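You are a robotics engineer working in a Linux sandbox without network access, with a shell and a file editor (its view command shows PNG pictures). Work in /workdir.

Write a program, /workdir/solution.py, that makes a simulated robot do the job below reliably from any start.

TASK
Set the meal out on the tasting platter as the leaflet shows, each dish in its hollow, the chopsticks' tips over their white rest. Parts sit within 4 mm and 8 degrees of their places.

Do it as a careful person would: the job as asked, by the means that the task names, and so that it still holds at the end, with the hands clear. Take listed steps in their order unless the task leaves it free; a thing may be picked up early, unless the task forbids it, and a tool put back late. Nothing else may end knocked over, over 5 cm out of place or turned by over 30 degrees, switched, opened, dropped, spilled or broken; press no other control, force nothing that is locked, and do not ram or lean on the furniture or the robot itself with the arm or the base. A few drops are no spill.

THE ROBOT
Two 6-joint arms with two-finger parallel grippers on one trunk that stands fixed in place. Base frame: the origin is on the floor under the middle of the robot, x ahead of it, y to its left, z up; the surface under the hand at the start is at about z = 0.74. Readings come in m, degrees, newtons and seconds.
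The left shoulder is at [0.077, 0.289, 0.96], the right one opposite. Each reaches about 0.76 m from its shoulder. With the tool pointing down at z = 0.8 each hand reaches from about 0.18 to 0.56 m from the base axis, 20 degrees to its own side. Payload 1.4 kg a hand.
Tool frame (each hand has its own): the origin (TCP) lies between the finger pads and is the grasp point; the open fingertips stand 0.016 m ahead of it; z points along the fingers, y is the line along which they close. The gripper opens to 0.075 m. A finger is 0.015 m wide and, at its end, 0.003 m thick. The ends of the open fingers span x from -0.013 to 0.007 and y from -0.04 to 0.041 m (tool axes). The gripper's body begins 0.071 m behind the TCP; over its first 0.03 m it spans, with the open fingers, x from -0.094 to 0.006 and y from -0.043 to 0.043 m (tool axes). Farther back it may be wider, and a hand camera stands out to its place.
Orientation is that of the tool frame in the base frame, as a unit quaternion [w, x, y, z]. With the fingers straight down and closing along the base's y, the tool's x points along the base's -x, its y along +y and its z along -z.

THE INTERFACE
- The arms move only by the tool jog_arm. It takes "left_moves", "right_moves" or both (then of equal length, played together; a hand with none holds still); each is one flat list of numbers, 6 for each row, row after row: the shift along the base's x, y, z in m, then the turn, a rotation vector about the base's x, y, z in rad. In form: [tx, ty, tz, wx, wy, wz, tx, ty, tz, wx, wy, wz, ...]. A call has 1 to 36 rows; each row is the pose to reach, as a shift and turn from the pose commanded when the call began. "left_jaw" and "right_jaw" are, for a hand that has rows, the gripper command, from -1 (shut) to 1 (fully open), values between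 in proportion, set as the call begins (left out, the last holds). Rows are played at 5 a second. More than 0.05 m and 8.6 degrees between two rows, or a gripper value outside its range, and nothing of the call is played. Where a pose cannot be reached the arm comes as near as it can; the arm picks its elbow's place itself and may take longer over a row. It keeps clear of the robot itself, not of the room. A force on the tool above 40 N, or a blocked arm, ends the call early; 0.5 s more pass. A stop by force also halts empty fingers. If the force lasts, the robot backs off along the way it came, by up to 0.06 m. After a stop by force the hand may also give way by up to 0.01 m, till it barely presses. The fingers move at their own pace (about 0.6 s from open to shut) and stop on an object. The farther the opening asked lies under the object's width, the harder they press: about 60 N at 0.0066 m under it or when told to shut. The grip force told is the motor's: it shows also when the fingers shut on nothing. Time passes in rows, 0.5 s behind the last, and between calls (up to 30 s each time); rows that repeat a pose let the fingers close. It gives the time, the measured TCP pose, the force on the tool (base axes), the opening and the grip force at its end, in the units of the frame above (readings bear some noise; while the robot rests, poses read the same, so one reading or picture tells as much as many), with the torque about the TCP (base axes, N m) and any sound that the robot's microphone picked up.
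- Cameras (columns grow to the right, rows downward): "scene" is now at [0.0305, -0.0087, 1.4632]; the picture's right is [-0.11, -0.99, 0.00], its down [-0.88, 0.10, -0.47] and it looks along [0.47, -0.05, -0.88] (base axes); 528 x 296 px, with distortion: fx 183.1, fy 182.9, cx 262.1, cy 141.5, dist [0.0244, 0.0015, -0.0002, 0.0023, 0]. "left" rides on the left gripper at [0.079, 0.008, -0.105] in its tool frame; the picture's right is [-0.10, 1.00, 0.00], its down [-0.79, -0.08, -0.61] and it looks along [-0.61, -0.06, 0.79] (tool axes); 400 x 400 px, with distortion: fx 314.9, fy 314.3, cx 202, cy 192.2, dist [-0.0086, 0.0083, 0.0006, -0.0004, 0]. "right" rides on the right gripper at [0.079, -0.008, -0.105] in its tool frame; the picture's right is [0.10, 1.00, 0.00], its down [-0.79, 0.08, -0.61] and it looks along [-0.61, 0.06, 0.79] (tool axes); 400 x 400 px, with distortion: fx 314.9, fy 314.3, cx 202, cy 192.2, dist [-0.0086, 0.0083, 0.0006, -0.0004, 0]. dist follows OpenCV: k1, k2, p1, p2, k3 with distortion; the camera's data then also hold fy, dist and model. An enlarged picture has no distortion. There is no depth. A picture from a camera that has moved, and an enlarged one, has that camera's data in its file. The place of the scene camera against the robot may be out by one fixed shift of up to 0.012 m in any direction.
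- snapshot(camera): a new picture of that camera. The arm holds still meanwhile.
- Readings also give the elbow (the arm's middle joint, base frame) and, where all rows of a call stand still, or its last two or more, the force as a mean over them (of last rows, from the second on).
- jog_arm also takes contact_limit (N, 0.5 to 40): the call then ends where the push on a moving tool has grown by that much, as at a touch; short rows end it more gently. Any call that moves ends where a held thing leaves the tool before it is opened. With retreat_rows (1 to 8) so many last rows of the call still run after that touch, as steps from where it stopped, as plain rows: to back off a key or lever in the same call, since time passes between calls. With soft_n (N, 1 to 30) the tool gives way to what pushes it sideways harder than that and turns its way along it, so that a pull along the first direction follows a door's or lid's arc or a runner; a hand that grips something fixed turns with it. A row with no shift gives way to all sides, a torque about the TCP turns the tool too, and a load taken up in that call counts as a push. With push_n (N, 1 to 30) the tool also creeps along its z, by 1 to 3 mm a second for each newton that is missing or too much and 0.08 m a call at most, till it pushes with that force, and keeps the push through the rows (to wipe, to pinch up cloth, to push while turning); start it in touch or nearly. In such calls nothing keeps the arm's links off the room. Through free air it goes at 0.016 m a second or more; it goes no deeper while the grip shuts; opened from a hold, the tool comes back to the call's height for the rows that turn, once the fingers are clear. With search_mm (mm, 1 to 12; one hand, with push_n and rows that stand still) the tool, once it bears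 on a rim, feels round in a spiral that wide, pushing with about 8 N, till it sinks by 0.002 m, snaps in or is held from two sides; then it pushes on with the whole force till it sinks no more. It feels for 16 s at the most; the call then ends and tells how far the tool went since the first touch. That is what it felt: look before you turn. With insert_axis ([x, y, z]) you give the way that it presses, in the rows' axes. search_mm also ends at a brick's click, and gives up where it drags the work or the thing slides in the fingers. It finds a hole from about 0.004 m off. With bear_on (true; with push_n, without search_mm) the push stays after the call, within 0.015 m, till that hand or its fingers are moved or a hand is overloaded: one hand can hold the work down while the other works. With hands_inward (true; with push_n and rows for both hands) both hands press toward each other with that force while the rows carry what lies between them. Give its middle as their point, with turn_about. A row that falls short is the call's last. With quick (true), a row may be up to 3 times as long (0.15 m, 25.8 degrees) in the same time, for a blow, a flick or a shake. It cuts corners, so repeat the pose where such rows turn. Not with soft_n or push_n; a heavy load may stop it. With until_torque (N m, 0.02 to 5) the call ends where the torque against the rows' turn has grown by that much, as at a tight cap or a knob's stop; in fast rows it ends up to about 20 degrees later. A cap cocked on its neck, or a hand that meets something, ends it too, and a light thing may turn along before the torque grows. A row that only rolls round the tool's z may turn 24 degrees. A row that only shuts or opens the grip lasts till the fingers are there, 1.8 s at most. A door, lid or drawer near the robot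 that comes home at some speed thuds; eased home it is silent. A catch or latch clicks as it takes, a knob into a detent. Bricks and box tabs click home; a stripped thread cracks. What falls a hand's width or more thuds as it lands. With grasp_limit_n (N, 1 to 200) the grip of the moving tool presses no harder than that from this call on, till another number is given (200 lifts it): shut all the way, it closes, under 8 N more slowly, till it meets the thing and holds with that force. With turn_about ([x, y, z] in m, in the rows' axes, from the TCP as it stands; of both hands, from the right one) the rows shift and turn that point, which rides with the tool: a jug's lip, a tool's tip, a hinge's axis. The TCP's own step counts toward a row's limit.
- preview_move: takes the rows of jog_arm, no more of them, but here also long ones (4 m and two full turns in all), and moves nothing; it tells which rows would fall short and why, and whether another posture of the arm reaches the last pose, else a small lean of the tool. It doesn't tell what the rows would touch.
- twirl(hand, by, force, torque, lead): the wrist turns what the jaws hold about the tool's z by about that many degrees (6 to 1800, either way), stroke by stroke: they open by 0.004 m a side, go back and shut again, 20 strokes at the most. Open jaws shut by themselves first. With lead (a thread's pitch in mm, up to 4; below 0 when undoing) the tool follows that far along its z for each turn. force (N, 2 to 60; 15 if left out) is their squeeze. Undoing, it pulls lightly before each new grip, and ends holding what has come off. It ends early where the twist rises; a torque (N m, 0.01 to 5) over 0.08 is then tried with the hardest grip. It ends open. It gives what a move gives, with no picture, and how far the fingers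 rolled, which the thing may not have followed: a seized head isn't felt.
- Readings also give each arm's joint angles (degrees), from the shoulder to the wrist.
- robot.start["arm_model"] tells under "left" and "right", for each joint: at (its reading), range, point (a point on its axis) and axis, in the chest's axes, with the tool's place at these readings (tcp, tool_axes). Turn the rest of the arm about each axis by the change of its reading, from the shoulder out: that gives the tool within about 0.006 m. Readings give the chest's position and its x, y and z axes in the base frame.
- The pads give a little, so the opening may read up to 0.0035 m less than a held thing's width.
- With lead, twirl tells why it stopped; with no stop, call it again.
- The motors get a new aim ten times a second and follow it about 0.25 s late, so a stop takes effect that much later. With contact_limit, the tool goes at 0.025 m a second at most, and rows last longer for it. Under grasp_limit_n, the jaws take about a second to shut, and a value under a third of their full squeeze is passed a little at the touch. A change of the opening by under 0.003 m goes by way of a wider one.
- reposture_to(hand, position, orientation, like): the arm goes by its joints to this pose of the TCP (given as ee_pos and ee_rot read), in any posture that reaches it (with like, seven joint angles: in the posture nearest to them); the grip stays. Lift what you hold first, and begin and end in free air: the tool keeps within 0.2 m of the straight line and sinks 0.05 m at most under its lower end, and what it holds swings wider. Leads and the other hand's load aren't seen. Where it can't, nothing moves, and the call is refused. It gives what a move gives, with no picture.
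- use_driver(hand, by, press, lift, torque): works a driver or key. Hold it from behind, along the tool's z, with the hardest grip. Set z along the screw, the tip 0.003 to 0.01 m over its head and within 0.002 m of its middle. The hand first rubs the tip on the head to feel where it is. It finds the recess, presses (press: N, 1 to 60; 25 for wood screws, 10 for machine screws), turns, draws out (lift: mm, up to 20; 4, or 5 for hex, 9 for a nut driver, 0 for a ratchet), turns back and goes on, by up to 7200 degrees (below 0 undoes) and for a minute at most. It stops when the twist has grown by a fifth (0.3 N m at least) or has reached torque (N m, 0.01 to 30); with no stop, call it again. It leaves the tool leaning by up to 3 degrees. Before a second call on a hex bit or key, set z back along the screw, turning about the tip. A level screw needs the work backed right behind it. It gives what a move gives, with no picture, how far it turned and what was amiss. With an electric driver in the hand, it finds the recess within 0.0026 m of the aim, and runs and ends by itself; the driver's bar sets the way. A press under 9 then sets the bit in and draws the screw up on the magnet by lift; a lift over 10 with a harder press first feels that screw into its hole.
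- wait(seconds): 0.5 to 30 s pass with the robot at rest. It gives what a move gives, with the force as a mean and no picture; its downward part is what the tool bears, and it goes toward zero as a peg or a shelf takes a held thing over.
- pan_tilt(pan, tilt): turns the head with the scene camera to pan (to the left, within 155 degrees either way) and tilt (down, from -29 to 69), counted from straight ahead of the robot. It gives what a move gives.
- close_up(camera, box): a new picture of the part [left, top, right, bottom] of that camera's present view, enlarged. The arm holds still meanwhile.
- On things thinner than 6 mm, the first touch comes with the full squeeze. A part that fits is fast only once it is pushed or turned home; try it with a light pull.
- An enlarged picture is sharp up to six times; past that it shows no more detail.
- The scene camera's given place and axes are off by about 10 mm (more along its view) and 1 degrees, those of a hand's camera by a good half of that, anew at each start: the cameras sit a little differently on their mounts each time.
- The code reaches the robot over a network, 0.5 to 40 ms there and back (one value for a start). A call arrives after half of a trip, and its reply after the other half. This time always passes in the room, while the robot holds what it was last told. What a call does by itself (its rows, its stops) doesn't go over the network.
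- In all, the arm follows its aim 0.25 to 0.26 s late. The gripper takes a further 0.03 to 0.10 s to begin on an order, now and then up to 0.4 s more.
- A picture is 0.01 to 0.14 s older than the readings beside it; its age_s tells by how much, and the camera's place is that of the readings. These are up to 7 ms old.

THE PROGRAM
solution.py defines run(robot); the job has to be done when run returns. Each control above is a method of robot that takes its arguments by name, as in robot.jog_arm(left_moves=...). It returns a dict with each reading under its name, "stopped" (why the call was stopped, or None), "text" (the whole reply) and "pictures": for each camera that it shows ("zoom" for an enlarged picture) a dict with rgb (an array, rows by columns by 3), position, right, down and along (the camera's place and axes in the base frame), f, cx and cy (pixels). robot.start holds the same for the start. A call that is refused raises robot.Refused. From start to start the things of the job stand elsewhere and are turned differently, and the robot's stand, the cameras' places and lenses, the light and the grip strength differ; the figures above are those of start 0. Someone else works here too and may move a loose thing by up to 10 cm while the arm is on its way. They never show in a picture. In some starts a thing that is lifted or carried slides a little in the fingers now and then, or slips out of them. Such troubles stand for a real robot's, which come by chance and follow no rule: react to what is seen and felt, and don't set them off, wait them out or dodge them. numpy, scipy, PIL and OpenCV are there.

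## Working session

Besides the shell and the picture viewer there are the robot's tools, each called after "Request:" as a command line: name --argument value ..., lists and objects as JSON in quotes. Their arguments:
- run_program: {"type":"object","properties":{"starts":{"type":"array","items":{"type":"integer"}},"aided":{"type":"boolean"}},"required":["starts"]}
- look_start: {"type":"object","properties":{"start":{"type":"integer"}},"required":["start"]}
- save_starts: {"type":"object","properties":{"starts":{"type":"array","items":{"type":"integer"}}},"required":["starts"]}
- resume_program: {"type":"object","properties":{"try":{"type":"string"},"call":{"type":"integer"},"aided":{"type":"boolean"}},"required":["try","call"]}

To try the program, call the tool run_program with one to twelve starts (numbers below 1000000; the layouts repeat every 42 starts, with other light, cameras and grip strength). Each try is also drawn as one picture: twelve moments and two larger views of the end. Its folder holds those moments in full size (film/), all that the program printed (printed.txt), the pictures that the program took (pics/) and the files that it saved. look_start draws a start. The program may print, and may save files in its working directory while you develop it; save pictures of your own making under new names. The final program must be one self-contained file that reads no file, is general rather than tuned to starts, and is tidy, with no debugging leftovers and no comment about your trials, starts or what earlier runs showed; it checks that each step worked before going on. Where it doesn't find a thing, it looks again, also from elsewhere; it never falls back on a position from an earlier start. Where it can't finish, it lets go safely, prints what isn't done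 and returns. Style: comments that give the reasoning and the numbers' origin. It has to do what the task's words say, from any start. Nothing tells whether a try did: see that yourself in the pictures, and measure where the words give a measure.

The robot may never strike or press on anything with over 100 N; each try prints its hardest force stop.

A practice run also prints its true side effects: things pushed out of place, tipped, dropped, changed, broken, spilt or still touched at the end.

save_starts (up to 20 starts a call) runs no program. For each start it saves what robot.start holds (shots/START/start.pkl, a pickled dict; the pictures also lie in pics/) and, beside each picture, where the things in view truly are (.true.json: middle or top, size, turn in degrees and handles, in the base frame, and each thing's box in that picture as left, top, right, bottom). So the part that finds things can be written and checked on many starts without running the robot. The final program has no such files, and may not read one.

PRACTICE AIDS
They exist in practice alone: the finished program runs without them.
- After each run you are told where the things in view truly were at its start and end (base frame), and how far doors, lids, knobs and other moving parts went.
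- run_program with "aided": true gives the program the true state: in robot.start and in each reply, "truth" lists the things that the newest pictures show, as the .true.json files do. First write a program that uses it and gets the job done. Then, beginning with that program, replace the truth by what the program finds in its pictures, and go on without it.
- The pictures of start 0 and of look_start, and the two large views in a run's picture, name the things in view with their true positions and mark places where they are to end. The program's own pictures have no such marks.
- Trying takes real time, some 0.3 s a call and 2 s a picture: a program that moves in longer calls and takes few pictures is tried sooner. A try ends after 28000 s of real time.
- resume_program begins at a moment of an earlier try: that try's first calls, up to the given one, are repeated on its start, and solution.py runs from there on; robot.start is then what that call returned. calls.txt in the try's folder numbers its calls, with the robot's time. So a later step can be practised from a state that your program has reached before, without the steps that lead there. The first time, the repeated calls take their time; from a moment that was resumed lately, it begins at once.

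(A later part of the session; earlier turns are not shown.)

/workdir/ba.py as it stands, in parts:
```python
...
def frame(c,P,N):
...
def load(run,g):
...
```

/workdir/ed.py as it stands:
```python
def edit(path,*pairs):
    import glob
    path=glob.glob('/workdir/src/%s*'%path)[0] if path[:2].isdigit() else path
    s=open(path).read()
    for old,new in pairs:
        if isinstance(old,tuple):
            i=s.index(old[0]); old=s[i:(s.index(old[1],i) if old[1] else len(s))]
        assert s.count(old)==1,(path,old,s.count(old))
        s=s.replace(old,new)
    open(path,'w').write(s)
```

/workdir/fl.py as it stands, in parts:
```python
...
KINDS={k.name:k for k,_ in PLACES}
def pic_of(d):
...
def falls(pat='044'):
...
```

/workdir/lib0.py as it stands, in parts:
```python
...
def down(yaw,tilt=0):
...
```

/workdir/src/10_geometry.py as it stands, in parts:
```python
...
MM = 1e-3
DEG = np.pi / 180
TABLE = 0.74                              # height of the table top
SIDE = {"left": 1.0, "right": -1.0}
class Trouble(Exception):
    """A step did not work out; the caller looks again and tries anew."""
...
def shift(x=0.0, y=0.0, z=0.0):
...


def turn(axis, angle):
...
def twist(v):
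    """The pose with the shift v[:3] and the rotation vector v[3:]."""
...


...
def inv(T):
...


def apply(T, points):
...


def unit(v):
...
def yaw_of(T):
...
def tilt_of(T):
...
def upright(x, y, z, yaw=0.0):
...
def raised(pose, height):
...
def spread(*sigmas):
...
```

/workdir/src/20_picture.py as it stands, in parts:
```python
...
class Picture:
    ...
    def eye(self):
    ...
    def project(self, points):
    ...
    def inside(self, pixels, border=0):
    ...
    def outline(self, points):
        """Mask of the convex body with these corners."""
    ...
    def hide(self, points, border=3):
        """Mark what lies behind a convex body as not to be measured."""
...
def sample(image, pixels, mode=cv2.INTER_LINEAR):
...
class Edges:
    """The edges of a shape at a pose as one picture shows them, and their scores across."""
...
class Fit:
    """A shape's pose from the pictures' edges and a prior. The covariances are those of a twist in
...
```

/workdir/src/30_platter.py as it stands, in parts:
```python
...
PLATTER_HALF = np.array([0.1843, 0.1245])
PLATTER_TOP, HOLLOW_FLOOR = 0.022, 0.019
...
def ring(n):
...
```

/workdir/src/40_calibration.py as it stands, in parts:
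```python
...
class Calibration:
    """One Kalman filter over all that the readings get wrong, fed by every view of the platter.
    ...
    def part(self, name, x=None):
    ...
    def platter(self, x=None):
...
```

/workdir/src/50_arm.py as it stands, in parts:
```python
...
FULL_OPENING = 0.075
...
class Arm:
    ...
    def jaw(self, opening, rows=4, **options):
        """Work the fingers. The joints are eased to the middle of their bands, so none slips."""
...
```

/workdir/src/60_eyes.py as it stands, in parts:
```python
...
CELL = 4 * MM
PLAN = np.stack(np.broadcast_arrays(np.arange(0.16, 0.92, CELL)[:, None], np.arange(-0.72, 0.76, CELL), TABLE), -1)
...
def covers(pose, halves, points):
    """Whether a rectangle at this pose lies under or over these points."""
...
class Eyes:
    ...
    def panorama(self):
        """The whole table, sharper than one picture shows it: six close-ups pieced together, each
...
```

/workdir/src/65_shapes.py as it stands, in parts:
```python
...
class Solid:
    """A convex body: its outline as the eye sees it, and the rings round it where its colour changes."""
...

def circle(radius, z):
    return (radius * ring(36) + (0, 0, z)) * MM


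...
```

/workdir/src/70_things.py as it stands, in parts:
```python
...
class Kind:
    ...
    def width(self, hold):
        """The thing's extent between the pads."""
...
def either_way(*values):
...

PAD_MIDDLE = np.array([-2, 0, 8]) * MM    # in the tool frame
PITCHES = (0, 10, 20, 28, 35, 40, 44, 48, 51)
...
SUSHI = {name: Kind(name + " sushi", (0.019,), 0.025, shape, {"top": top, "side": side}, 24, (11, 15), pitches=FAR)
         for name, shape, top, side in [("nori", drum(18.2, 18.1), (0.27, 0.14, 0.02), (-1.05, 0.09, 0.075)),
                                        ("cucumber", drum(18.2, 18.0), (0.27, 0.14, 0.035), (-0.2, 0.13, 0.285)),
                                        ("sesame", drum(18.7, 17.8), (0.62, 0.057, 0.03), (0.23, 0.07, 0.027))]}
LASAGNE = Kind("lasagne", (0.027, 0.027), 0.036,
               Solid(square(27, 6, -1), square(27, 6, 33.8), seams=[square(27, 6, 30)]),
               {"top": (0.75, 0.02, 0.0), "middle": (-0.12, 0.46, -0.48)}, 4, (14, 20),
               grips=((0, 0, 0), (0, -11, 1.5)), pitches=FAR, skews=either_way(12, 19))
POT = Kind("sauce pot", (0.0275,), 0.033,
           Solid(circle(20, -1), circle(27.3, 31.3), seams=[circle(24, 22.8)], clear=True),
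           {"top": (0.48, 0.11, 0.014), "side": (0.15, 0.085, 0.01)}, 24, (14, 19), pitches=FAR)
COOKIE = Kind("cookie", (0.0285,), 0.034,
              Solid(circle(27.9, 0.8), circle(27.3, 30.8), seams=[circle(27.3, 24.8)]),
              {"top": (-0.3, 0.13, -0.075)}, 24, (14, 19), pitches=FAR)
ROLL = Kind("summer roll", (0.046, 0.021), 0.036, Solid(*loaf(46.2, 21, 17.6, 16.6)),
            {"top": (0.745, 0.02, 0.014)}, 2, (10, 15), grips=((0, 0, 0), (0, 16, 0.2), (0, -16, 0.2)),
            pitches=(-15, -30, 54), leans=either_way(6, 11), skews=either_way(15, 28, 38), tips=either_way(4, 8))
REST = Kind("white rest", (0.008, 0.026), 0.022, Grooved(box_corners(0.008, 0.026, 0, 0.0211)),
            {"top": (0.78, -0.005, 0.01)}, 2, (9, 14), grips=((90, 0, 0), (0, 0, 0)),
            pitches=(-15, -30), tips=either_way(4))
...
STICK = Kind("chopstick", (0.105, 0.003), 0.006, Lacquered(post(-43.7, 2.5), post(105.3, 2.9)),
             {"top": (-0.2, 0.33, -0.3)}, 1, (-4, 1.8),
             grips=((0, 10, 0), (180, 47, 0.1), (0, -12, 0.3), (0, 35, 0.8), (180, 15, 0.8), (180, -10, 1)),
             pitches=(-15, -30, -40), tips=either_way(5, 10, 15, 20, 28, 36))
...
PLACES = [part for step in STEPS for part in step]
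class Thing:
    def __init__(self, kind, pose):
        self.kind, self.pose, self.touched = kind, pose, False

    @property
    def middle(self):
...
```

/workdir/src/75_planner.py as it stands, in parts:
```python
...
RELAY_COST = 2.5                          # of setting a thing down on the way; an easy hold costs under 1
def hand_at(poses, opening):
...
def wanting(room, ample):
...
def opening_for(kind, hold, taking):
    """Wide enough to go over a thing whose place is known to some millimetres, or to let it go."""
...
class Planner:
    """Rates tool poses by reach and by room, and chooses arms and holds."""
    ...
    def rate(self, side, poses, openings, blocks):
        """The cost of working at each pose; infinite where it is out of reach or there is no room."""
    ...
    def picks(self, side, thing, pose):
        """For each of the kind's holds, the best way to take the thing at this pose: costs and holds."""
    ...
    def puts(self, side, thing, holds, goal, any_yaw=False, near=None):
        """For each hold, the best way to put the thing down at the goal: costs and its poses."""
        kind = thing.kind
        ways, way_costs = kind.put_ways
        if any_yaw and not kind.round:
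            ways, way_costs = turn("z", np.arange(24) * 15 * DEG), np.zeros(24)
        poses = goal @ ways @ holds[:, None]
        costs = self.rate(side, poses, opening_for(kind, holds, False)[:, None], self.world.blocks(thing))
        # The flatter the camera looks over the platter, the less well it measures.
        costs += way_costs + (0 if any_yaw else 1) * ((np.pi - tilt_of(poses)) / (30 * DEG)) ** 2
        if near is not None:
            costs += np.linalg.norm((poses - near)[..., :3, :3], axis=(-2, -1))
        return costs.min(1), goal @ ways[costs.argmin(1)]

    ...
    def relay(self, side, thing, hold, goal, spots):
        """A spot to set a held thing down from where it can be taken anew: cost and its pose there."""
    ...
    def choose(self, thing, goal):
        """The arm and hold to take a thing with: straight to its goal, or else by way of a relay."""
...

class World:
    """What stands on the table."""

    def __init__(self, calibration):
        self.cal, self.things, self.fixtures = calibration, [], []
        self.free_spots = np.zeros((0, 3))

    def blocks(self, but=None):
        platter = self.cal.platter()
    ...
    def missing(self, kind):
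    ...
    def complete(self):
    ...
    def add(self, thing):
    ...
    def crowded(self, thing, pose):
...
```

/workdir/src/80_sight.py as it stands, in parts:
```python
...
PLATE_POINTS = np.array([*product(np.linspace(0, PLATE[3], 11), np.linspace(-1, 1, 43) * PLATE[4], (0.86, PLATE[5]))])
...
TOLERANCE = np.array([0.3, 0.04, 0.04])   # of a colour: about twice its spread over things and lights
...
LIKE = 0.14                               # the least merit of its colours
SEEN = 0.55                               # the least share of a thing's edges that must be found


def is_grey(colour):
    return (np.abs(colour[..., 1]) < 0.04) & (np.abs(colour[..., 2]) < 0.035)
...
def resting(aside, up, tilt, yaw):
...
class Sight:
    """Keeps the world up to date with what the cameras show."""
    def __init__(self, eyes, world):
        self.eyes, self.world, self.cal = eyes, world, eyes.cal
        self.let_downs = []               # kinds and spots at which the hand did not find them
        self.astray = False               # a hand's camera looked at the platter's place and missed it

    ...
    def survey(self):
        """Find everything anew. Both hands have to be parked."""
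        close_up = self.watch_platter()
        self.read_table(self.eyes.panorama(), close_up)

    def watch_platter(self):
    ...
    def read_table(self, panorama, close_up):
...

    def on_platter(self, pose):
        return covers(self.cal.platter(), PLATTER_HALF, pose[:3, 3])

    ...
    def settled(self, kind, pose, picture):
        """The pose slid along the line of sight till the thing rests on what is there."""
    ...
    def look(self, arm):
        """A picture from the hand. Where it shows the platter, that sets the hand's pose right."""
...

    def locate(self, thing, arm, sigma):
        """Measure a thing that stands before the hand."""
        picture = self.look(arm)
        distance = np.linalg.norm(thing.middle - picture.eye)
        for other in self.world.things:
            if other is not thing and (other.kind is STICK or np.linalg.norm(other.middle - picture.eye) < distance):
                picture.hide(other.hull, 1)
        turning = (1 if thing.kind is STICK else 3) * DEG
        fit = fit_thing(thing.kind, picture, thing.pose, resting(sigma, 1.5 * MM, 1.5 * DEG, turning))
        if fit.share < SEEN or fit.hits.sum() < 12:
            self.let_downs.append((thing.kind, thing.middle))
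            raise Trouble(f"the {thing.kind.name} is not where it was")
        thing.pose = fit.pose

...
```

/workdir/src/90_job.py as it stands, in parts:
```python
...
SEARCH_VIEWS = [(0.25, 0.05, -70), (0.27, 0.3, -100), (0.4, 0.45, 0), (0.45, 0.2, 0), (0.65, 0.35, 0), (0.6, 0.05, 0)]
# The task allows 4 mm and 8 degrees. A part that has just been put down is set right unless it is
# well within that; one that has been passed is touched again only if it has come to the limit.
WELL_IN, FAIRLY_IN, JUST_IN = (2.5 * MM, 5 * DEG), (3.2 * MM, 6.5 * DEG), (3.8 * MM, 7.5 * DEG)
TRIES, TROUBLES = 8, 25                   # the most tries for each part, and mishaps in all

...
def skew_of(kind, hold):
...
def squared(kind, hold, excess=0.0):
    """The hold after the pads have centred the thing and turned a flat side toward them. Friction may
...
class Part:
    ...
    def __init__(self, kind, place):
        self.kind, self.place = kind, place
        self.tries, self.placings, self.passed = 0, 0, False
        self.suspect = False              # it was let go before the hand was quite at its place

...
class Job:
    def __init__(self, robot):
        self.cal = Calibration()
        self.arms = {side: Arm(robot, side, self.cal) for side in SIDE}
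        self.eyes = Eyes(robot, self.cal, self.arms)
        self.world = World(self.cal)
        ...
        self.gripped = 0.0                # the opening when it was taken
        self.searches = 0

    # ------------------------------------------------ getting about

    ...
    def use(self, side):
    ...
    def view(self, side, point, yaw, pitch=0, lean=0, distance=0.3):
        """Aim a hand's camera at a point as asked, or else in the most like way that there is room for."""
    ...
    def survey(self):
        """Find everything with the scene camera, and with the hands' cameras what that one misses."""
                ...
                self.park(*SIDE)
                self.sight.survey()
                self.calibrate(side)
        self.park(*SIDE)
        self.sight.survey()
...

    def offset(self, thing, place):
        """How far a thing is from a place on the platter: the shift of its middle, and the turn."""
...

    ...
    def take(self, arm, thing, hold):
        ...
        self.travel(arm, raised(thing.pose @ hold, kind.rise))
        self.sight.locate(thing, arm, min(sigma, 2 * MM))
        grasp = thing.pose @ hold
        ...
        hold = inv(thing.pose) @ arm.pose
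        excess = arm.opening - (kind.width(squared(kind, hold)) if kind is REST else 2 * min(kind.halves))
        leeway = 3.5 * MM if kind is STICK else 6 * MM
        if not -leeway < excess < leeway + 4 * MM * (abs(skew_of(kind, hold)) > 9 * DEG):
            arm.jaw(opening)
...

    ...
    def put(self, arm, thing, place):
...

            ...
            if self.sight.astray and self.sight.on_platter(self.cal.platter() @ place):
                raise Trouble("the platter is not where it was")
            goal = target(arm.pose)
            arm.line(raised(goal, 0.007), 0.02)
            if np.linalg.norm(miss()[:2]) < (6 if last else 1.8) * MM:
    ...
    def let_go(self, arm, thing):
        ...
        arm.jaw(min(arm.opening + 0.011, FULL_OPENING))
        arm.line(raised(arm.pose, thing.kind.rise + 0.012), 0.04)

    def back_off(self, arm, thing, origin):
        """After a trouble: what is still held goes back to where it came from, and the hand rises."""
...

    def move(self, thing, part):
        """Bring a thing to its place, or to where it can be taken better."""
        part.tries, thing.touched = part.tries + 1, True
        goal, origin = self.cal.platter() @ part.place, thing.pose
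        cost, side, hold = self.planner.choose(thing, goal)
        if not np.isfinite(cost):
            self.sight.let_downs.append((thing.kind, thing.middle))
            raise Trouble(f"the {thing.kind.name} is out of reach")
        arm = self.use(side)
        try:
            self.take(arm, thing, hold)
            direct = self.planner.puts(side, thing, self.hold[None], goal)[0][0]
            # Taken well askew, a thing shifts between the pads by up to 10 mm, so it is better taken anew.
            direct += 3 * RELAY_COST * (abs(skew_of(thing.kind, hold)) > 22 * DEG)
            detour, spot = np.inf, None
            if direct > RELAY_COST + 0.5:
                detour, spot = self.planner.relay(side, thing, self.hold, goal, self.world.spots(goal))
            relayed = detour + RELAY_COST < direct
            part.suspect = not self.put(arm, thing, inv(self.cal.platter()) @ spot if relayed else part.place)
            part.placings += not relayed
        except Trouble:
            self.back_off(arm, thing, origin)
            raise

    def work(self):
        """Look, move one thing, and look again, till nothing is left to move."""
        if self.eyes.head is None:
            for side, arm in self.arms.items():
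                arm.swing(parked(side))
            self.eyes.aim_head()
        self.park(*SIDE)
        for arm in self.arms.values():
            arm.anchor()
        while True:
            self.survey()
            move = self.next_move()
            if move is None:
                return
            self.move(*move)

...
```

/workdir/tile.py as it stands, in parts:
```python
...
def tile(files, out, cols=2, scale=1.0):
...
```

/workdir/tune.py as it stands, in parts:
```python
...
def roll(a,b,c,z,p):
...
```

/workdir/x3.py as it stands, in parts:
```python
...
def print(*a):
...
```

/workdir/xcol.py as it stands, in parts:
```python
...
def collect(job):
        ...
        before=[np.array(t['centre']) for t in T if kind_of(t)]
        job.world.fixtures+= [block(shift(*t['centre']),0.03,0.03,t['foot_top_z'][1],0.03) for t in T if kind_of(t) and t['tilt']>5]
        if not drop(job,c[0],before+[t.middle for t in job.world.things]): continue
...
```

View /workdir/my/t1.png

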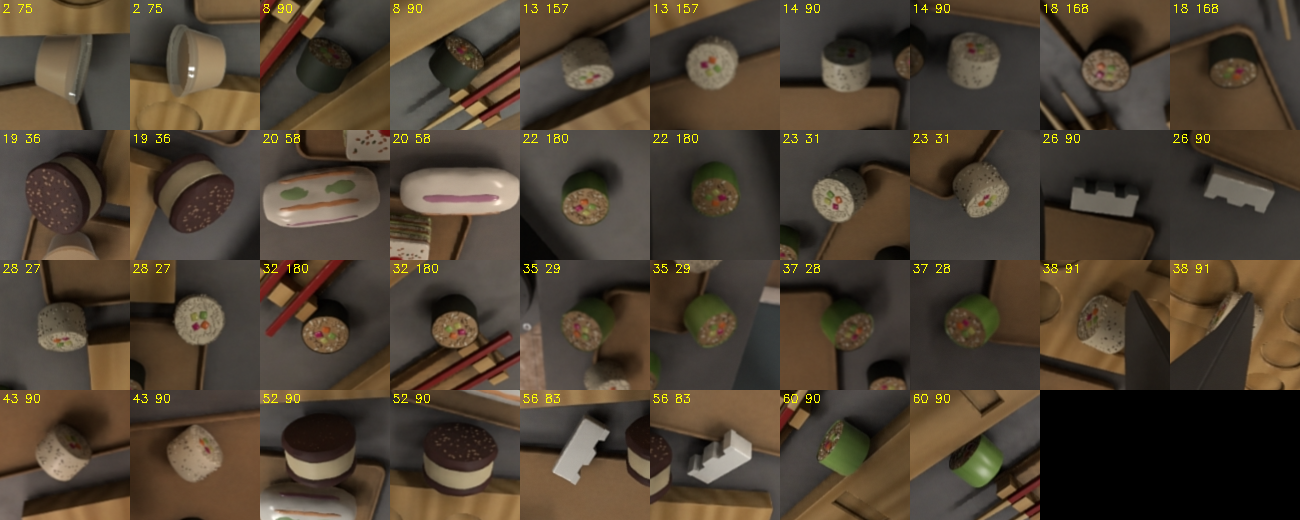

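```bash
cd /workdir && cat > /tmp/e1.py <<'EOF'
from ed import edit
edit('65',('''def circle(radius, z):''','''class Reframed:
    """A shape that stands at a pose in another frame."""

    def __init__(self, shape, pose):
        self.shape, self.pose, self.score, self.corners = shape, pose, shape.score, apply(pose, shape.corners)

    def edges(self, eye):
        points, along, outward, kind = self.shape.edges(apply(inv(self.pose), eye[None])[0])
        return apply(self.pose, points), along @ self.pose[:3, :3].T, outward @ self.pose[:3, :3].T, kind


def circle(radius, z):'''))
EOF
PYTHONPATH=. python3 /tmp/e1.py
cat > src/85_fallen.py <<'EOF'

# ---------------------------------------------------------------- things that have fallen

def edge_maps(picture):
    """For eight directions, how clearly an edge lies across each. Speckles, which have edges in all
    directions, count for little; what is hidden counts as a faint edge."""
    dx, dy = (cv2.Sobel(picture.colour, -1, *order) / Solid.CONTRAST / 4 for order in ((1, 0), (0, 1)))
    steps = np.array([np.linalg.norm(c * dx + s * dy, axis=-1) for c, s, _ in ring(16)[:8]])
    clear = np.float32(np.clip(steps - np.roll(steps, 4, 0), 0, 1.5) / 1.5)
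    return np.array([cv2.GaussianBlur(np.where(picture.hidden, 0.3, cv2.dilate(one, np.ones((3, 3)))), (0, 0), 1.5)
                     for one in clear], np.float32)


def sweep(shape, pose, pictures, maps):
    """The shape's best place within 30 mm of a pose, by the edges of all the pictures: merit and pose."""
    steps = np.arange(-15, 16) * 2 * MM
    shifts = np.stack(np.meshgrid(steps, steps, steps[11:]), -1).reshape(len(steps), -1, 3)
    merit, reach = 0, 70
    for picture, evidence in zip(pictures, maps):
        edges = Edges(shape, pose, picture, 0)
        ways = np.round(np.arctan2(*edges.normals.T[::-1]) / np.pi * 8).astype(int) % 8
        total = sum((cv2.getRectSubPix(evidence[way], (2 * reach + 1,) * 2, tuple(np.round(pixel)))
                     for way, pixel in zip(ways, edges.pixels)), np.zeros((2 * reach + 1,) * 2, np.float32))
        moved = picture.project(pose[:3, 3] + shifts) - picture.project(pose[:3, 3])
        merit = merit + sample(total, moved + reach) / max(len(ways), 20) / len(pictures)
    return merit.max(), shift(*shifts.reshape(-1, 3)[merit.argmax()]) @ pose


def any_pose(kind, pictures, ground):
    """A thing's pose near a point on the ground, however it lies, and the share of its edges found."""
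    shape, maps = Reframed(kind.shape, shift(*-kind.middle[:3])), [edge_maps(picture) for picture in pictures]
    # It stands, or is tipped about one of its own axes. Only the pot's outline differs upside down.
    period = 360 if kind.round else 360 // len(kind.turns)
    ways = [turn("z", yaw * DEG) for yaw in range(0, period, 360 if kind.round else 15)]
    ways += [turn("z", yaw * DEG) @ turn(axis, tilt * DEG) for axis in "xy"[:1 + (period == 180)]
             for tilt in np.arange(18, 181 if kind is POT else 91, 18) for yaw in range(0, 360, 15 if period == 180 else 20)]
    rough = [sweep(shape, raised(shift(*ground) @ way, -apply(way, shape.corners)[:, 2].min()), pictures, maps)
             for way in ways]
    best = (-1,)
    for merit, pose in sorted(rough, key=lambda option: -option[0])[:12]:
        pose = Fit(shape, pictures, pose, spread(*[3 * MM] * 3, *[10 * DEG] * 3), reaches=(6, 5, 4, 4)).pose
        # Each camera's pose is out by a millimetre or so.
        fits = [Fit(shape, [picture], pose, spread(*[1.2 * MM] * 3, *[1 * DEG] * 3), reaches=(4, 3)) for picture in pictures]
        share = np.concatenate([fit.hits for fit in fits]).mean()
        best = max(best, (share, pose, merit), key=lambda option: option[0])
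    return best[0], best[1] @ shape.pose, best[2]
EOF
cat > t20.py <<'EOF'
from fl import *
import time
from multiprocessing import Pool
cv2.setNumThreads(1)
F=pickle.load(open('my/falls.pkl','rb'))
def one(i):
    f=F[i]; k=KINDS[f['kind']]; t=f['true']; c=np.array(t['centre']); pics=[pic_of(v) for v in f['views']]
    for p in pics:
        for n,pose in f['views'][0]['things']:
            o=Thing(KINDS[n],pose)
            if np.linalg.norm(o.middle-c)>0.025 and np.linalg.norm(o.middle-p.eye)<np.linalg.norm(c-p.eye): p.hide(o.hull,1)
    g=np.r_[c[:2]+np.random.default_rng(i).normal(0,0.007,2),TABLE+PLATTER_TOP*covers(f['views'][0]['platter'],PLATTER_HALF,c)]
    t0=time.time(); s,pose,m=any_pose(k,pics,g); e=(Thing(k,pose).middle-c)*1e3; tl=tilt_of(pose)/DEG
    dt=abs(tl-t['tilt']) if k is POT else min(abs(tl-t['tilt']),abs(180-tl-t['tilt']))
    return i,pose,s,m,e,tl,dt,time.time()-t0
if __name__=='__main__':
    with Pool(2) as P: R=P.map(one,eval(sys.argv[1]) if len(sys.argv)>1 else range(len(F)),1)
    pickle.dump({r[0]:r[1] for r in R},open('my/fallposes.pkl','wb'))
    for i,pose,s,m,e,tl,dt,T in R:
        if np.linalg.norm(e)>2.5 or dt>4 or s<0.7: print(i,F[i]['kind'],'share %.2f merit %.2f'%(s,m),e,'tilt %.0f true %d'%(tl,F[i]['true']['tilt']))
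    print('median',np.median([r[2] for r in R]),np.median([np.linalg.norm(r[4]) for r in R]),np.median([r[6] for r in R]),'time',np.mean([r[7] for r in R]),np.max([r[7] for r in R]))
EOF
OMP_NUM_THREADS=1 OPENBLAS_NUM_THREADS=1 python3 t20.py
```

```text
2 sauce pot share 0.79 merit 0.75 [ 0.34 -1.73 -2.45] tilt 75 true 75
8 nori sushi share 0.94 merit 0.93 [ 0.5  -2.65 -1.84] tilt 92 true 90
14 sesame sushi share 0.84 merit 0.93 [ 1.58 -0.6  -2.54] tilt 94 true 90
16 cucumber sushi share 0.88 merit 0.97 [ 1.79 -1.81 -1.49] tilt 21 true 20
18 nori sushi share 0.84 merit 0.91 [ 1.05 -2.07 -2.42] tilt 15 true 168
20 summer roll share 0.96 merit 0.92 [-3.6  -2.2  -0.35] tilt 52 true 58
21 nori sushi share 0.95 merit 0.90 [-2.41 -4.77 -0.09] tilt 1 true 0
22 cucumber sushi share 0.94 merit 0.99 [-1.85 -3.9   0.44] tilt 1 true 180
23 sesame sushi share 0.92 merit 0.88 [-3.14 -4.31 -2.5 ] tilt 30 true 31
24 nori sushi share 0.92 merit 0.94 [-1.19 -6.03 -2.28] tilt 24 true 23
25 sauce pot share 0.73 merit 0.69 [-2.94 -4.16 -0.2 ] tilt 2 true 0
26 white rest share 0.94 merit 0.86 [-1.29 -5.44 -3.68] tilt 88 true 90
27 cucumber sushi share 0.92 merit 0.91 [-2.29 -5.    0.24] tilt 1 true 0
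28 sesame sushi share 0.86 merit 0.84 [-2.43 -4.84 -0.6 ] tilt 25 true 27
29 lasagne share 0.95 merit 0.89 [-4.04 -5.15  0.31] tilt 18 true 17
30 cookie share 0.96 merit 0.96 [-3.14 -4.52  0.  ] tilt 0 true 0
31 sesame sushi share 0.81 merit 0.80 [ 2.95 -0.83 -0.55] tilt 15 true 16
35 cucumber sushi share 0.89 merit 0.89 [ 2.22 -1.38 -2.32] tilt 29 true 29
37 cucumber sushi share 0.90 merit 0.88 [ 2.46 -1.69 -0.94] tilt 28 true 28
43 sesame sushi share 0.90 merit 0.83 [ 0.74  1.86 -2.39] tilt 94 true 90
48 sesame sushi share 0.86 merit 0.87 [0.68 2.36 0.6 ] tilt 1 true 0
49 summer roll share 0.96 merit 0.85 [-0.13  2.07 -1.06] tilt 15 true 20
50 sauce pot share 0.89 merit 0.78 [ 1.53  2.64 -0.51] tilt 4 true 0
52 cookie share 0.80 merit 0.73 [-3.47  5.9  -2.48] tilt 88 true 90
53 summer roll share 0.99 merit 0.91 [-3.62  5.26 -0.75] tilt 1 true 0
54 nori sushi share 0.95 merit 0.95 [-4.65  3.36  0.1 ] tilt 9 true 9
55 nori sushi share 0.88 merit 0.90 [-6.71  2.9  -2.53] tilt 21 true 19
56 white rest share 0.96 merit 0.83 [-2.59  4.33 -1.42] tilt 82 true 83
57 sauce pot share 0.80 merit 0.72 [-4.53  4.2   0.03] tilt 3 true 0
58 sesame sushi share 0.79 merit 0.86 [-3.04  5.79  0.24] tilt 0 true 0
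59 lasagne share 0.97 merit 0.91 [-2.7   4.63  0.01] tilt 2 true 0
60 cucumber sushi share 0.90 merit 0.88 [-3.93  3.23 -1.44] tilt 94 true 90
61 sesame sushi share 0.88 merit 0.89 [-6.03  3.27 -0.38] tilt 1 true 0
62 cucumber sushi share 0.95 merit 0.88 [-6.9   3.32 -1.26] tilt 24 true 21
median 0.9243697478991597 2.9505570509517844 1.1808729675535314 time 1.9058517690688845 3.6805572509765625
```

```bash
cd /workdir && cat > t21.py <<'EOF'
from fl import *
F=pickle.load(open('my/falls.pkl','rb')); PO=pickle.load(open('my/fallposes.pkl','rb'))
def faces(k,pose,pics):
    grid=np.stack(np.broadcast_arrays(*np.meshgrid(*[np.linspace(-0.6,0.6,25)]*2),0.94),-1)*(k.half_x,k.half_y,k.height)
    for p in pics:
        pts=apply(pose,grid); px=p.project(pts); facing=unit(p.eye-pts[12,12])@pose[:3,2]
        if facing>0.25 and p.inside(px).all() and not sample(p.hidden,px,cv2.INTER_NEAREST).any(): yield facing,sample(p.colour,px),grid
def topness(k,c,grid):
    if k in SUSHI.values():
        c=c-np.median(c,(0,1)); w,g=c[...,1],c[...,2]
        spots=[]
        for v in (g, w, -g-w):
            wt=np.maximum(v-0.6*v.max(),0); spots.append((grid*wt[...,None]).sum((0,1))/wt.sum())
        return np.cross(spots[1]-spots[0],spots[2]-spots[0])[2]*1e6
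    return c.std((0,1))
for name in KINDS:
  for i,f in enumerate(F):
    if f['kind']!=name or name in('sauce pot',): continue
    k=KINDS[name]; pics=[pic_of(v) for v in f['views']]; pose=PO[i]; flip=pose@shift(z=0.91*k.height)@turn('x',np.pi)
    if name=='white rest': print(i,name,f['true']['tilt'],pose[:3,2],f['true']['yaw']); continue
    if 'sushi' in name: print(i,name[:4],f['true']['tilt'],*[[int(topness(k,c,g)) for a,c,g in faces(k,T,pics)] for T in(pose,flip)],end=' | ')
    else: print(i,name[:4],f['true']['tilt'],*[np.array([topness(k,c,g)[0 if k is COOKIE else 2] for a,c,g in faces(k,T,pics)])*10 for T in(pose,flip)],end=' | ')
  print()
EOF
python3 t21.py; cat > t22.py <<'EOF'
from fl import *
from multiprocessing import Pool
cv2.setNumThreads(1)
F=pickle.load(open('my/falls.pkl','rb'))
def one(i):
    f=F[i]; k=KINDS[f['kind']]; t=f['true']; c=np.array(t['centre']); pics=[pic_of(v) for v in f['views']]; r=np.random.default_rng(i)
    out=[]
    a=r.uniform(0,7); g=np.r_[c[:2]+0.075*np.array([np.cos(a),np.sin(a)]),TABLE]; g[2]+=PLATTER_TOP*covers(f['views'][0]['platter'],PLATTER_HALF,g)
    s,_,m=any_pose(k,pics,g); out.append((s*m,'empty',k.name,round(s,2),round(float(m),2),i))
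    k2=r.choice([x for x in KINDS.values() if x is not k and x is not STICK and not('sushi' in x.name and 'sushi' in k.name)]); g=np.r_[c[:2],TABLE+PLATTER_TOP*covers(f['views'][0]['platter'],PLATTER_HALF,c)]
    s,_,m=any_pose(k2,pics,g); out.append((s*m,k.name,k2.name,round(s,2),round(float(m),2),i)); return out
with Pool(2) as P: R=P.map(one,range(len(F)),1)
for j in (0,1):
    for r in sorted([x[j] for x in R],reverse=True)[:8]: print(*r[1:],end=' | ')
    print()
EOF
OMP_NUM_THREADS=1 OPENBLAS_NUM_THREADS=1 python3 t22.py 2>&1 | tail -5
```

```text
9 lasa 0 [1.56 2.25 1.91 2.25] [] | 11 lasa 0 [1.99 2.07 1.86 2.14] [] | 29 lasa 17 [1.63 2.05 1.87 1.99] [] | 36 lasa 0 [1.81 1.77 1.85 2.23] [] | 44 lasa 0 [1.46 1.65] [] | 59 lasa 0 [1.49 1.69 1.87 2.23] [] | 

7 cook 0 [1.3  1.31 1.36 1.09] [] | 19 cook 36 [0.96 1.   1.16 1.04] [] | 30 cook 0 [0.82 1.36 1.28 1.94] [] | 40 cook 10 [0.94 1.17 1.35 1.04] [] | 47 cook 0 [0.79 1.39 1.26 1.17] [] | 52 cook 90 [1.08] [1.73] | 
1 summ 10 [0.47 0.62 0.62 0.6 ] [] | 17 summ 0 [0.56 0.64 0.61 0.62] [] | 20 summ 58 [0.61 0.55 0.49] [] | 39 summ 15 [0.51 0.6  0.58 0.62] [] | 49 summ 20 [0.63 0.58 0.56 0.56] [] | 53 summ 0 [0.56 0.57] [] | 
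5 nori 0 [-43, -47, -46, -44] [] | 8 nori 90 [61] [-40] | 18 nori 168 [57, 51, 57, 59] [] | 21 nori 0 [-47, -50, -50, -50] [] | 24 nori 23 [-47, -46, -45, -48] [] | 32 nori 180 [54, 52, 53, 54] [] | 42 nori 0 [-52, -51, -49, -53] [] | 51 nori 14 [-46, -46, -48, -47] [] | 54 nori 9 [-45, -48, -48, -48] [] | 55 nori 19 [-45, -48, -48, -50] [] | 
3 cucu 0 [-44, -48, -49, -47] [] | 6 cucu 0 [-52, -48, -48, -54] [] | 10 cucu 0 [-52, -46, -47, -48] [] | 16 cucu 20 [-49, -49, -49, -46] [] | 22 cucu 180 [57, 53, 55] [] | 27 cucu 0 [-49, -50, -51, -46] [] | 35 cucu 29 [-47, -54, -46, -48] [] | 37 cucu 28 [-54, -43, -44, -50] [] | 41 cucu 0 [-46, -49, -48] [] | 45 cucu 12 [-42, -47, -45, -48] [] | 60 cucu 90 [75] [-29, -8, -23] | 62 cucu 21 [-53, -38] [] | 
0 sesa 0 [-51, -50, -52, -47] [] | 4 sesa 0 [-50, -50, -48, -52] [] | 13 sesa 157 [53, 50, 48, 50] [] | 14 sesa 90 [-50] [47] | 23 sesa 31 [-47, -52, -49, -52] [] | 28 sesa 27 [-48, -47, -46, -47] [] | 31 sesa 16 [-47, -49, -46, -52] [] | 38 sesa 91 [] [56, 54, 55] | 43 sesa 90 [-52] [32, 47] | 48 sesa 0 [-48, -49, -49, -47] [] | 58 sesa 0 [-52, -49] [] | 61 sesa 0 [-45, -49, -49, -48] [] | 
15 white rest 0 [ 0.01 -0.01  1.  ] 104.0
26 white rest 90 [-0.08  1.    0.04] -85.0
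34 white rest 0 [0.01 0.   1.  ] 26.0
46 white rest 0 [-0.01 -0.01  1.  ] 176.0
56 white rest 83 [ 0.82 -0.56  0.15] -100.0


empty nori sushi 0.86 0.79 51 | empty cucumber sushi 0.93 0.69 37 | empty nori sushi 0.8 0.8 21 | empty nori sushi 0.51 0.68 5 | empty cucumber sushi 0.51 0.67 60 | empty summer roll 0.51 0.68 17 | empty sesame sushi 0.56 0.61 14 | empty white rest 0.59 0.56 34 | 
lasagne white rest 0.72 0.78 9 | cookie nori sushi 0.63 0.77 47 | cookie cucumber sushi 0.61 0.76 7 | lasagne sesame sushi 0.62 0.76 44 | cucumber sushi white rest 0.63 0.72 41 | cookie sesame sushi 0.58 0.76 30 | lasagne cucumber sushi 0.59 0.73 29 | cookie sauce pot 0.54 0.78 52 | 
```

```bash
cd /workdir && rm src/85_fallen.py && cat > src/78_fallen.py <<'EOF'
# ---------------------------------------------------------------- things that have fallen

def edge_maps(picture):
    """For eight directions, how clearly an edge lies across each. Speckles, which have edges in all
    directions, count for little; what is hidden counts as a faint edge."""
    dx, dy = (cv2.Sobel(picture.colour, -1, *order) / Solid.CONTRAST / 4 for order in ((1, 0), (0, 1)))
    steps = np.array([np.linalg.norm(c * dx + s * dy, axis=-1) for c, s, _ in ring(16)[:8]])
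    clear = np.float32(np.clip(steps - np.roll(steps, 4, 0), 0, 1.5) / 1.5)
    return np.array([cv2.GaussianBlur(np.where(picture.hidden, 0.3, cv2.dilate(one, np.ones((3, 3)))), (0, 0), 1.5)
                     for one in clear], np.float32)


def sweep(shape, pose, pictures, maps):
    """The shape's best place within 30 mm of a pose, by the edges of all the pictures: merit and pose."""
    steps = np.arange(-15, 16) * 2 * MM
    shifts = np.stack(np.meshgrid(steps, steps, steps), -1).reshape(len(steps), -1, 3)
    merit, reach = 0, 70                  # pixels
    for picture, evidence in zip(pictures, maps):
        edges = Edges(shape, pose, picture, 0)
        ways = np.round(np.arctan2(*edges.normals.T[::-1]) / np.pi * 8).astype(int) % 8
        total = sum((cv2.getRectSubPix(evidence[way], (2 * reach + 1,) * 2, tuple(np.round(pixel)))
                     for way, pixel in zip(ways, edges.pixels)), np.zeros((2 * reach + 1,) * 2, np.float32))
        moved = picture.project(pose[:3, 3] + shifts) - picture.project(pose[:3, 3])
        merit = merit + sample(total, moved + reach) / max(len(ways), 20)
    return merit.max(), shift(*shifts.reshape(-1, 3)[merit.argmax()]) @ pose


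def fit_any_way(kind, pictures, point):
    """The share of edges and the pose of a thing that lies anyhow with its middle near a point."""
    shape, maps = Reframed(kind.shape, shift(*-kind.middle[:3])), [edge_maps(picture) for picture in pictures]
    # It stands, or is tipped about one of its own axes. Only the pot's outline differs upside down.
    ways = [turn("z", yaw * DEG) @ turn(axis, tilt * DEG) for axis in ("x" if kind.half_x == kind.half_y else "xy")
            for tilt in range(0, 181 if kind is POT else 91, 18) for yaw in range(0, 360, 15)
            if tilt or axis == "x" and yaw < 360 / len(kind.turns)]
    rough = sorted((sweep(shape, shift(*point) @ way, pictures, maps) for way in ways), key=lambda option: -option[0])
    poses = [Fit(shape, pictures, pose, resting(3 * MM, 3 * MM, 10 * DEG, 10 * DEG), reaches=(6, 5, 4, 4)).pose
             for _, pose in rough[:12]]
    poses += [pose @ turn("y", np.pi) for pose in poses if kind is REST]      # its grooves tell its top

    def share(pose):
        doubt = resting(1.2 * MM, 1.2 * MM, DEG, DEG)     # of each camera's pose
        hits = np.concatenate([Fit(shape, [picture], pose, doubt, reaches=(4, 3)).hits for picture in pictures])
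        return hits.sum() / max(len(hits), 50)

    pose = max(poses, key=share)
    over = pose @ turn("x", np.pi)
    upward = top_seen(kind, pictures, pose @ shape.pose) - top_seen(kind, pictures, over @ shape.pose)
    return share(pose), (pose if upward >= 0 else over) @ shape.pose


# The channel in which the topping shows, and half the least spread that it gives there.
TOPPINGS = {LASAGNE: (2, 0.07), ROLL: (2, 0.025), COOKIE: (0, 0.04)}


def top_seen(kind, pictures, pose):
    """Above 0 if the face that the pose takes for the thing's top looks like it, below 0 if not."""
    spots = np.stack(np.broadcast_arrays(*np.meshgrid(*[np.linspace(-0.6, 0.6, 25)] * 2), 0.94), -1)
    points, votes = apply(pose, spots * (kind.half_x, kind.half_y, kind.height)), 0
    for picture in pictures:
        pixels, facing = picture.project(points), unit(picture.eye - points[12, 12]) @ pose[:3, 2]
        if facing < 0.25 or not picture.inside(pixels).all() or sample(picture.hidden, pixels).any():
            continue
        face = sample(picture.colour, pixels)
        if kind in TOPPINGS:
            channel, least = TOPPINGS[kind]
            pattern = face[..., channel] - cv2.medianBlur(face, 5)[..., channel] * (kind is COOKIE)   # less its gloss
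            votes += facing * np.sign(pattern.std() - least)
        elif kind in SUSHI.values():
            # The filling runs through: green, orange and purple follow each other clockwise only on the top.
            _, warmth, green = np.moveaxis(face - np.median(face, (0, 1)), -1, 0)
            a, b, c = (spots[shade >= 0.7 * shade.max()].mean(0) for shade in (green, warmth, -green - warmth))
            votes -= facing * np.sign(np.cross(b - a, c - a)[2])
    return votes


class Toppled(Kind):
    """A thing that lies or leans, as a kind of its own. Its frame is level, with y near the hinge:
    the line about which it has to be turned back. The ways to put it down turn it so far that it
    falls onto its underside, or, if it is upside down, onto its side."""

    def __init__(self, kind, pose):
        tilt, hinge = tilt_of(pose), unit(np.cross(pose[:3, 2], (0, 0, 1)))
        over = tilt > 125 * DEG
        own = np.argmax(kind.halves if over else np.abs(hinge @ pose[:3, :2]))
        line = hinge if kind.round else unit(pose[:3, own] * (1, 1, 0)) * np.sign(pose[:3, own] @ hinge)
        corners, middle = apply(pose, kind.shape.corners), pose @ kind.middle
        # The outlines reach about 2 mm under the things, with their shadows.
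        self.frame = upright(*middle[:2], corners[:, 2].min() + 2 * MM, np.arctan2(-line[0], line[1]))
        shape = Reframed(kind.shape, inv(self.frame) @ pose)
        half_x, half_y, height = np.abs(shape.corners).max(0)
        # With the pads on the hinge, the hand only has to pitch. Across it, a finger ends under the thing.
        grips = ([(yaw, offset, 0.1 * bool(offset)) for yaw in (0, 180) for offset in either_way(5)] * (half_y < 0.034)
                 + [(90, 0, 2), (270, 0, 2)] * (half_x < 0.034))
        super().__init__(kind.name, (half_x, half_y), height, shape, kind.colours, 1,
                         np.unique(np.maximum(height / MM / 2 - np.array([8, 4, 0]), 4)), grips, (-15, -25, -33, -40))
        self.hull = shape.corners
        # It falls the right way if it is let go short of the brink, where it would balance on an edge.
        brink = np.arctan2(kind.halves[-1 - own * (not kind.round)], kind.height / 2)
        shortfalls, drops = np.array([*product((0, 0.25, 0.45, 0.6, 0.7), (0, 3 * MM))]).T
        angles = tilt - np.pi / 2 - shortfalls * (np.pi / 2 - brink) if over else np.maximum(tilt - shortfalls * brink, 0)
        # Where there is no room for a hold that allows the turn, it is first moved as it lies.
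        angles, costs = np.r_[angles, 0], np.r_[(shortfalls / 0.5) ** 2 + drops / (3 * MM), 12]
        ways = twist(np.outer(angles, (0, 0, 0, *(line if over else hinge) @ self.frame[:3, :3])))
        ways = ways @ shift(*-self.middle[:3])
        ways = shift(z=np.r_[drops, 0] - MM - apply(ways, self.hull)[..., 2].min(1)) @ ways
        room = hand_at(ways @ self.holds[:, None], opening_for(self, self.holds, False)[:, None])[..., 2].min(-1)
        self.hold_costs += np.where(room > MM, costs + 3 * wanting(room, 9 * MM), np.inf).min(1)
        self.put_ways = (ALL_ROUND[:, None] @ ways).reshape(-1, 4, 4), np.tile(costs, len(ALL_ROUND))

    def withdrawn(self, poses):
        """A finger that lies under the thing is drawn out level."""
        back = -0.035 * unit(poses[..., :3, 2] * (1, 1, 0)) * (np.abs(poses[..., 2, 1, None]) > 0.4)
        return shift(*np.moveaxis(back, -1, 0)) @ poses


EOF
cat > /tmp/e2.py <<'EOF'
from ed import edit
edit('70',('''PAD_MIDDLE = np.array''','''ALL_ROUND = turn("z", np.arange(24) * 15 * DEG)
PAD_MIDDLE = np.array'''),
('''        self.kind, self.pose, self.touched = kind, pose, False
''','''        self.kind, self.pose, self.touched = kind, pose, guessed
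        self.guessed = guessed            # only its spot is known, not how it lies
'''),('def __init__(self, kind, pose):','def __init__(self, kind, pose, guessed=False):'))
edit('75',('''turn("z", np.arange(24) * 15 * DEG), np.zeros(24)''','''ALL_ROUND, np.zeros(len(ALL_ROUND))'''),
('''class World:''','''    def righting(self, thing):
        """The cheapest way to stand a toppled thing up on a free spot nearby: cost, arm, hold and spot."""
        kind, blocks, best = thing.kind, self.world.blocks(thing), (np.inf, None, None, None)
        for side in SIDE:
            costs, holds = self.picks(side, thing, thing.pose)
            for i, spot in product(np.argsort(costs)[:6], self.world.free_spots):
                cost = costs[i] + 8 * np.linalg.norm(spot - thing.middle)
                if cost < best[0]:
                    put, pose = (value[0] for value in self.puts(side, thing, holds[i, None], shift(*spot)))
                    cost += put + self.rate(side, kind.withdrawn(pose @ holds[i]), kind.width(holds[i]), blocks)
                    if cost < best[0] and not self.world.crowded(thing, pose):
                        best = cost, side, holds[i], shift(*spot)
        return best


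class World:'''),('''        return best


    def righting''','''        return best

    def righting'''))
edit('80',('''        self.astray = False ''','''        self.bare = np.full(PLAN.shape, np.nan)           # each spot's colour when it was first seen free
        self.astray = False '''),
('''        self.read_table(self.eyes.panorama(), close_up)
''','''        self.panorama = self.eyes.panorama()
        self.read_table(self.panorama, close_up)
'''),
('''    def on_platter(self, pose):''','''    def find_strays(self, kinds):
        """A thing that has fallen may look quite unlike itself. So if one of these kinds is missing, it is
        guessed to be where the table has changed most, though no known thing stands there."""
        picture = self.panorama
        for thing in self.world.things:
            picture.hide(thing.hull)
        pixels = picture.project(PLAN + (0, 0, 0.02))
        free = self.area & (sample(picture.hidden, pixels, cv2.INTER_NEAREST) == 0)
        plan = np.where(free[..., None], sample(picture.smooth, pixels), np.nan)
        self.bare = np.where(np.isnan(self.bare), plan, self.bare)
        change = np.nan_to_num(np.clip(np.linalg.norm((plan - self.bare) / TOLERANCE, axis=-1) - 0.5, 0, 1))
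        for kind in (kind for kind in kinds if self.world.missing(kind) and kind is not STICK):
            merits = cv2.GaussianBlur(change, (0, 0), 0.01 / CELL)
            for spot in (spot for other, spot in self.let_downs if other is kind):
                merits[covers(shift(*spot), (0.03, 0.03), PLAN)] *= 0.7
            if merits.max() > 0.4:
                spot = shift(*PLAN[np.unravel_index(merits.argmax(), merits.shape)])
                self.world.add(Thing(kind, self.settled(kind, spot, picture), guessed=True))
                change[covers(spot, (0.035, 0.035), PLAN)] = 0

    def on_platter(self, pose):'''),
('''    def locate(self, thing, arm, sigma):
        """Measure a thing that stands before the hand."""''','''    def examine(self, thing, pictures):
        """Find out from several pictures how a thing lies. If it is as was thought, its pose stays."""
        kind = thing.kind
        for picture, other in product(pictures, self.world.things):
            if other is not thing and not other.guessed:
                picture.hide(other.hull, 0)
        share, pose = fit_any_way(kind, pictures, thing.middle) if len(pictures) > 1 else (0, None)
        if share > WELL_SEEN:
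            middle = pose @ kind.middle
            if tilt_of(pose) > LEANING:
                thing.kind = Toppled(kind, pose)
                thing.pose = thing.kind.frame
            elif thing.guessed or np.linalg.norm(middle[:3] - thing.middle) > 5 * MM:
                thing.pose = upright(*(middle - kind.middle)[:3], yaw_of(pose))
        elif thing.guessed:
            self.let_downs.append((kind, thing.middle))
            raise Trouble(f"the {kind.name} is not where it seemed to be")

    def locate(self, thing, arm, sigma, again=False):
        """Measure a thing that stands before the hand. A second look may fail where the robot's plate
        has come in the way; then the first one holds."""'''),
('''        if fit.share < SEEN or fit.hits.sum() < 12:
''','''        if fit.share >= SEEN and fit.hits.sum() >= 12:
            thing.pose = fit.pose
        elif not (again and (picture.outline(PLATE_POINTS) & picture.outline(thing.hull)).any()):
'''),('''is not where it was")
        thing.pose = fit.pose
''','''is not where it was")
'''),
('''SEEN = 0.55                               # the least share of a thing's edges that must be found
''','''SEEN = 0.55                               # the least share of a thing's edges that must be found
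WELL_SEEN = 0.68                          # the same if it may lie anyhow, which lets more things fit
LEANING = 9 * DEG                         # twice the error of a tilt, or the tilt on a hollow's rim
'''))
edit('90',('''# The task allows 4 mm''','''# Views that show a thing from all sides: yaw from the bearing, and pitch.
ROUND_VIEWS = [(-95, 0), (-30, -20), (0, 0), (95, 0)]
# The task allows 4 mm'''),
('''        self.searches = 0
''','''        self.searches = 0
        self.shaken = []                  # the kinds that have had a mishap, the latest first
'''),
('''        self.sight.survey()
        if not self.world.complete() and''','''        self.sight.survey()
        self.sight.find_strays(self.shaken + [kind for kind, _ in PLACES])
        if not self.world.complete() and'''),
('''    def offset(self, thing, place):''','''    def examine(self, thing):
        arm = self.use("left" if thing.middle[1] > 0 else "right")
        arm.jaw(FULL_OPENING, rows=2)
        self.sight.examine(thing, [self.sight.look(arm) for view in ROUND_VIEWS
                                   if self.view(arm.side, thing.middle, *view, distance=0.24)])

    def offset(self, thing, place):'''),
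('min(sigma, 2 * MM))','min(sigma, 2 * MM), again=True)'),
('''        excess = arm.opening - (kind.width(squared(kind, hold)) if kind is REST else 2 * min(kind.halves))
        leeway = 3.5 * MM if kind is STICK else 6 * MM
''','''        toppled = isinstance(kind, Toppled)
        excess = arm.opening - (kind.width(squared(kind, hold)) if kind is REST or toppled else 2 * min(kind.halves))
        leeway = (3.5 if kind is STICK else 11 if toppled else 6) * MM
'''),
('''        arm.line(raised(arm.pose, thing.kind.rise + 0.012), 0.04)
''','''        if isinstance(thing.kind, Toppled):
            arm.line(raised(thing.kind.withdrawn(arm.pose), 3 * MM), 0.02, learn=False)
        arm.line(raised(arm.pose, thing.kind.rise + 0.012), 0.04)
'''),
(('''    def move(self, thing, part):''','''    def work(self):'''),'''    def move(self, thing, part):
        """Bring a thing to its place, or to where it can be taken better, or stand it up."""
        part.tries, thing.touched, kind = part.tries + 1, True, thing.kind
        if kind is not STICK and (thing.guessed or kind in self.shaken or part.placings > 1):
            self.examine(thing)
        goal, origin, spot = self.cal.platter() @ part.place, thing.pose, None
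        if isinstance(thing.kind, Toppled):
            cost, side, hold, spot = self.planner.righting(thing)
            self.shaken.insert(0, kind)
        else:
            cost, side, hold = self.planner.choose(thing, goal)
        if not np.isfinite(cost):
            self.sight.let_downs.append((kind, thing.middle))
            raise Trouble(f"the {kind.name} is out of reach")
        arm = self.use(side)
        try:
            self.take(arm, thing, hold)
            spot = self.relay_spot(arm, thing, hold, goal) if spot is None else spot
            part.suspect = not self.put(arm, thing, part.place if spot is None else inv(self.cal.platter()) @ spot)
            part.placings += spot is None
        except Trouble:
            part.suspect = True
            self.shaken.insert(0, kind)
            self.back_off(arm, thing, origin)
            raise

    def relay_spot(self, arm, thing, planned, goal):
        """Where to set the held thing down and take it anew, if that is better than the direct way."""
        direct = self.planner.puts(arm.side, thing, self.hold[None], goal)[0][0]
        # Taken well askew, a thing shifts between the pads by up to 10 mm, so it is better taken anew.
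        direct += 3 * RELAY_COST * (abs(skew_of(thing.kind, planned)) > 22 * DEG)
        if direct > RELAY_COST + 0.5:
            detour, spot = self.planner.relay(arm.side, thing, self.hold, goal, self.world.spots(goal))
            if detour + RELAY_COST < direct:
                return spot
        return None

'''),
('''        self.suspect = False              # it was let go before the hand was quite at its place''','''        self.suspect = False              # it fell, or was let go before the hand was quite at its place'''),
('TRIES, TROUBLES = 8, 25 ','TRIES, TROUBLES = 12, 30'),
)
EOF
PYTHONPATH=. python3 /tmp/e2.py; cat > t23.py <<'EOF'
from fl import *
import time
from multiprocessing import Pool
cv2.setNumThreads(1)
F=pickle.load(open('my/falls.pkl','rb'))
def one(i):
    f=F[i]; k=KINDS[f['kind']]; t=f['true']; c=np.array(t['centre']); pics=[pic_of(v) for v in f['views']]; d=f['views'][-1]
    cal=Calibration(); cal.x=d['calx']; cal.platter=lambda x=None:d['platter']; w=World(cal); w.fixtures=d['fixtures']; w.free_spots=d['spots']
    w.things=[o for o in (Thing(KINDS[n],p) for n,p in d['things']) if np.linalg.norm(o.middle-c)>0.025]
    th=Thing(k,shift(*(c-k.middle[:3]+np.random.default_rng(i).normal(0,0.007,3))),True); w.things.append(th)
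    s=Sight.__new__(Sight); s.world=w; s.let_downs=[]; got=[]
    import lib; old=lib.fit_any_way; lib.fit_any_way=lambda *a:got.append(old(*a)) or got[-1]
    try: s.examine(th,pics)
    except Trouble as e: return f'{i} {e} {got[0][0]}'
    finally: lib.fit_any_way=old
    tl=tilt_of(got[0][1])/DEG; out=f"{i} {k.name[:6]} true {t['tilt']} got {tl:.0f} sh {got[0][0]:.2f}"+' WRONG'*int(abs(tl-t['tilt'])>8)
    if th.kind is k: return out if abs(tl-t['tilt'])>5 else None
    t0=time.time(); pl=Planner(cal,w); cost,side,hold,spot=pl.righting(th)
    if side is None: return out+' NO PLAN'
    pose=pl.puts(side,th,hold[None],spot)[1][0]
    def e(T): return (Rotation.from_matrix((T@turn('y',np.pi))[:3,:3]).as_euler('ZXY')[1:]*(1,-1)/DEG).round().astype(int)
    return out+f' cost {cost:.1f} {side} pick {e(th.pose@hold)} put {e(pose@hold)} left {tilt_of(pose@th.kind.shape.pose)/DEG:.0f} way {np.linalg.norm(spot[:3,3]-c):.2f} {time.time()-t0:.0f}s'
if __name__=='__main__':
    with Pool(2) as P:
        for r in P.imap(one,eval(sys.argv[1]) if len(sys.argv)>1 else range(len(F))):
            if r: print(r)
EOF
OMP_NUM_THREADS=1 OPENBLAS_NUM_THREADS=1 python3 t23.py 2>&1 | tail -45
```

```text
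multiprocessing.pool.RemoteTraceback: 
"""
Traceback (most recent call last):
  File "/workdir/t23.py", line 13, in one
    try: s.examine(th,pics)
         ~~~~~~~~~^^^^^^^^^
  File "<string>", line 1743, in examine
  File "<string>", line 1427, in __init__
TypeError: can't multiply sequence by non-int of type 'numpy.bool'
"""

The above exception was the direct cause of the following exception:

Traceback (most recent call last):
  File "/workdir/t23.py", line 25, in <module>
    for r in P.imap(one,eval(sys.argv[1]) if len(sys.argv)>1 else range(len(F))):
             ~~~~~~^^^^^^^^^^^^^^^^^^^^^^^^^^^^^^^^^^^^^^^^^^^^^^^^^^^^^^^^^^^^^
TypeError: can't multiply sequence by non-int of type 'numpy.bool'
```

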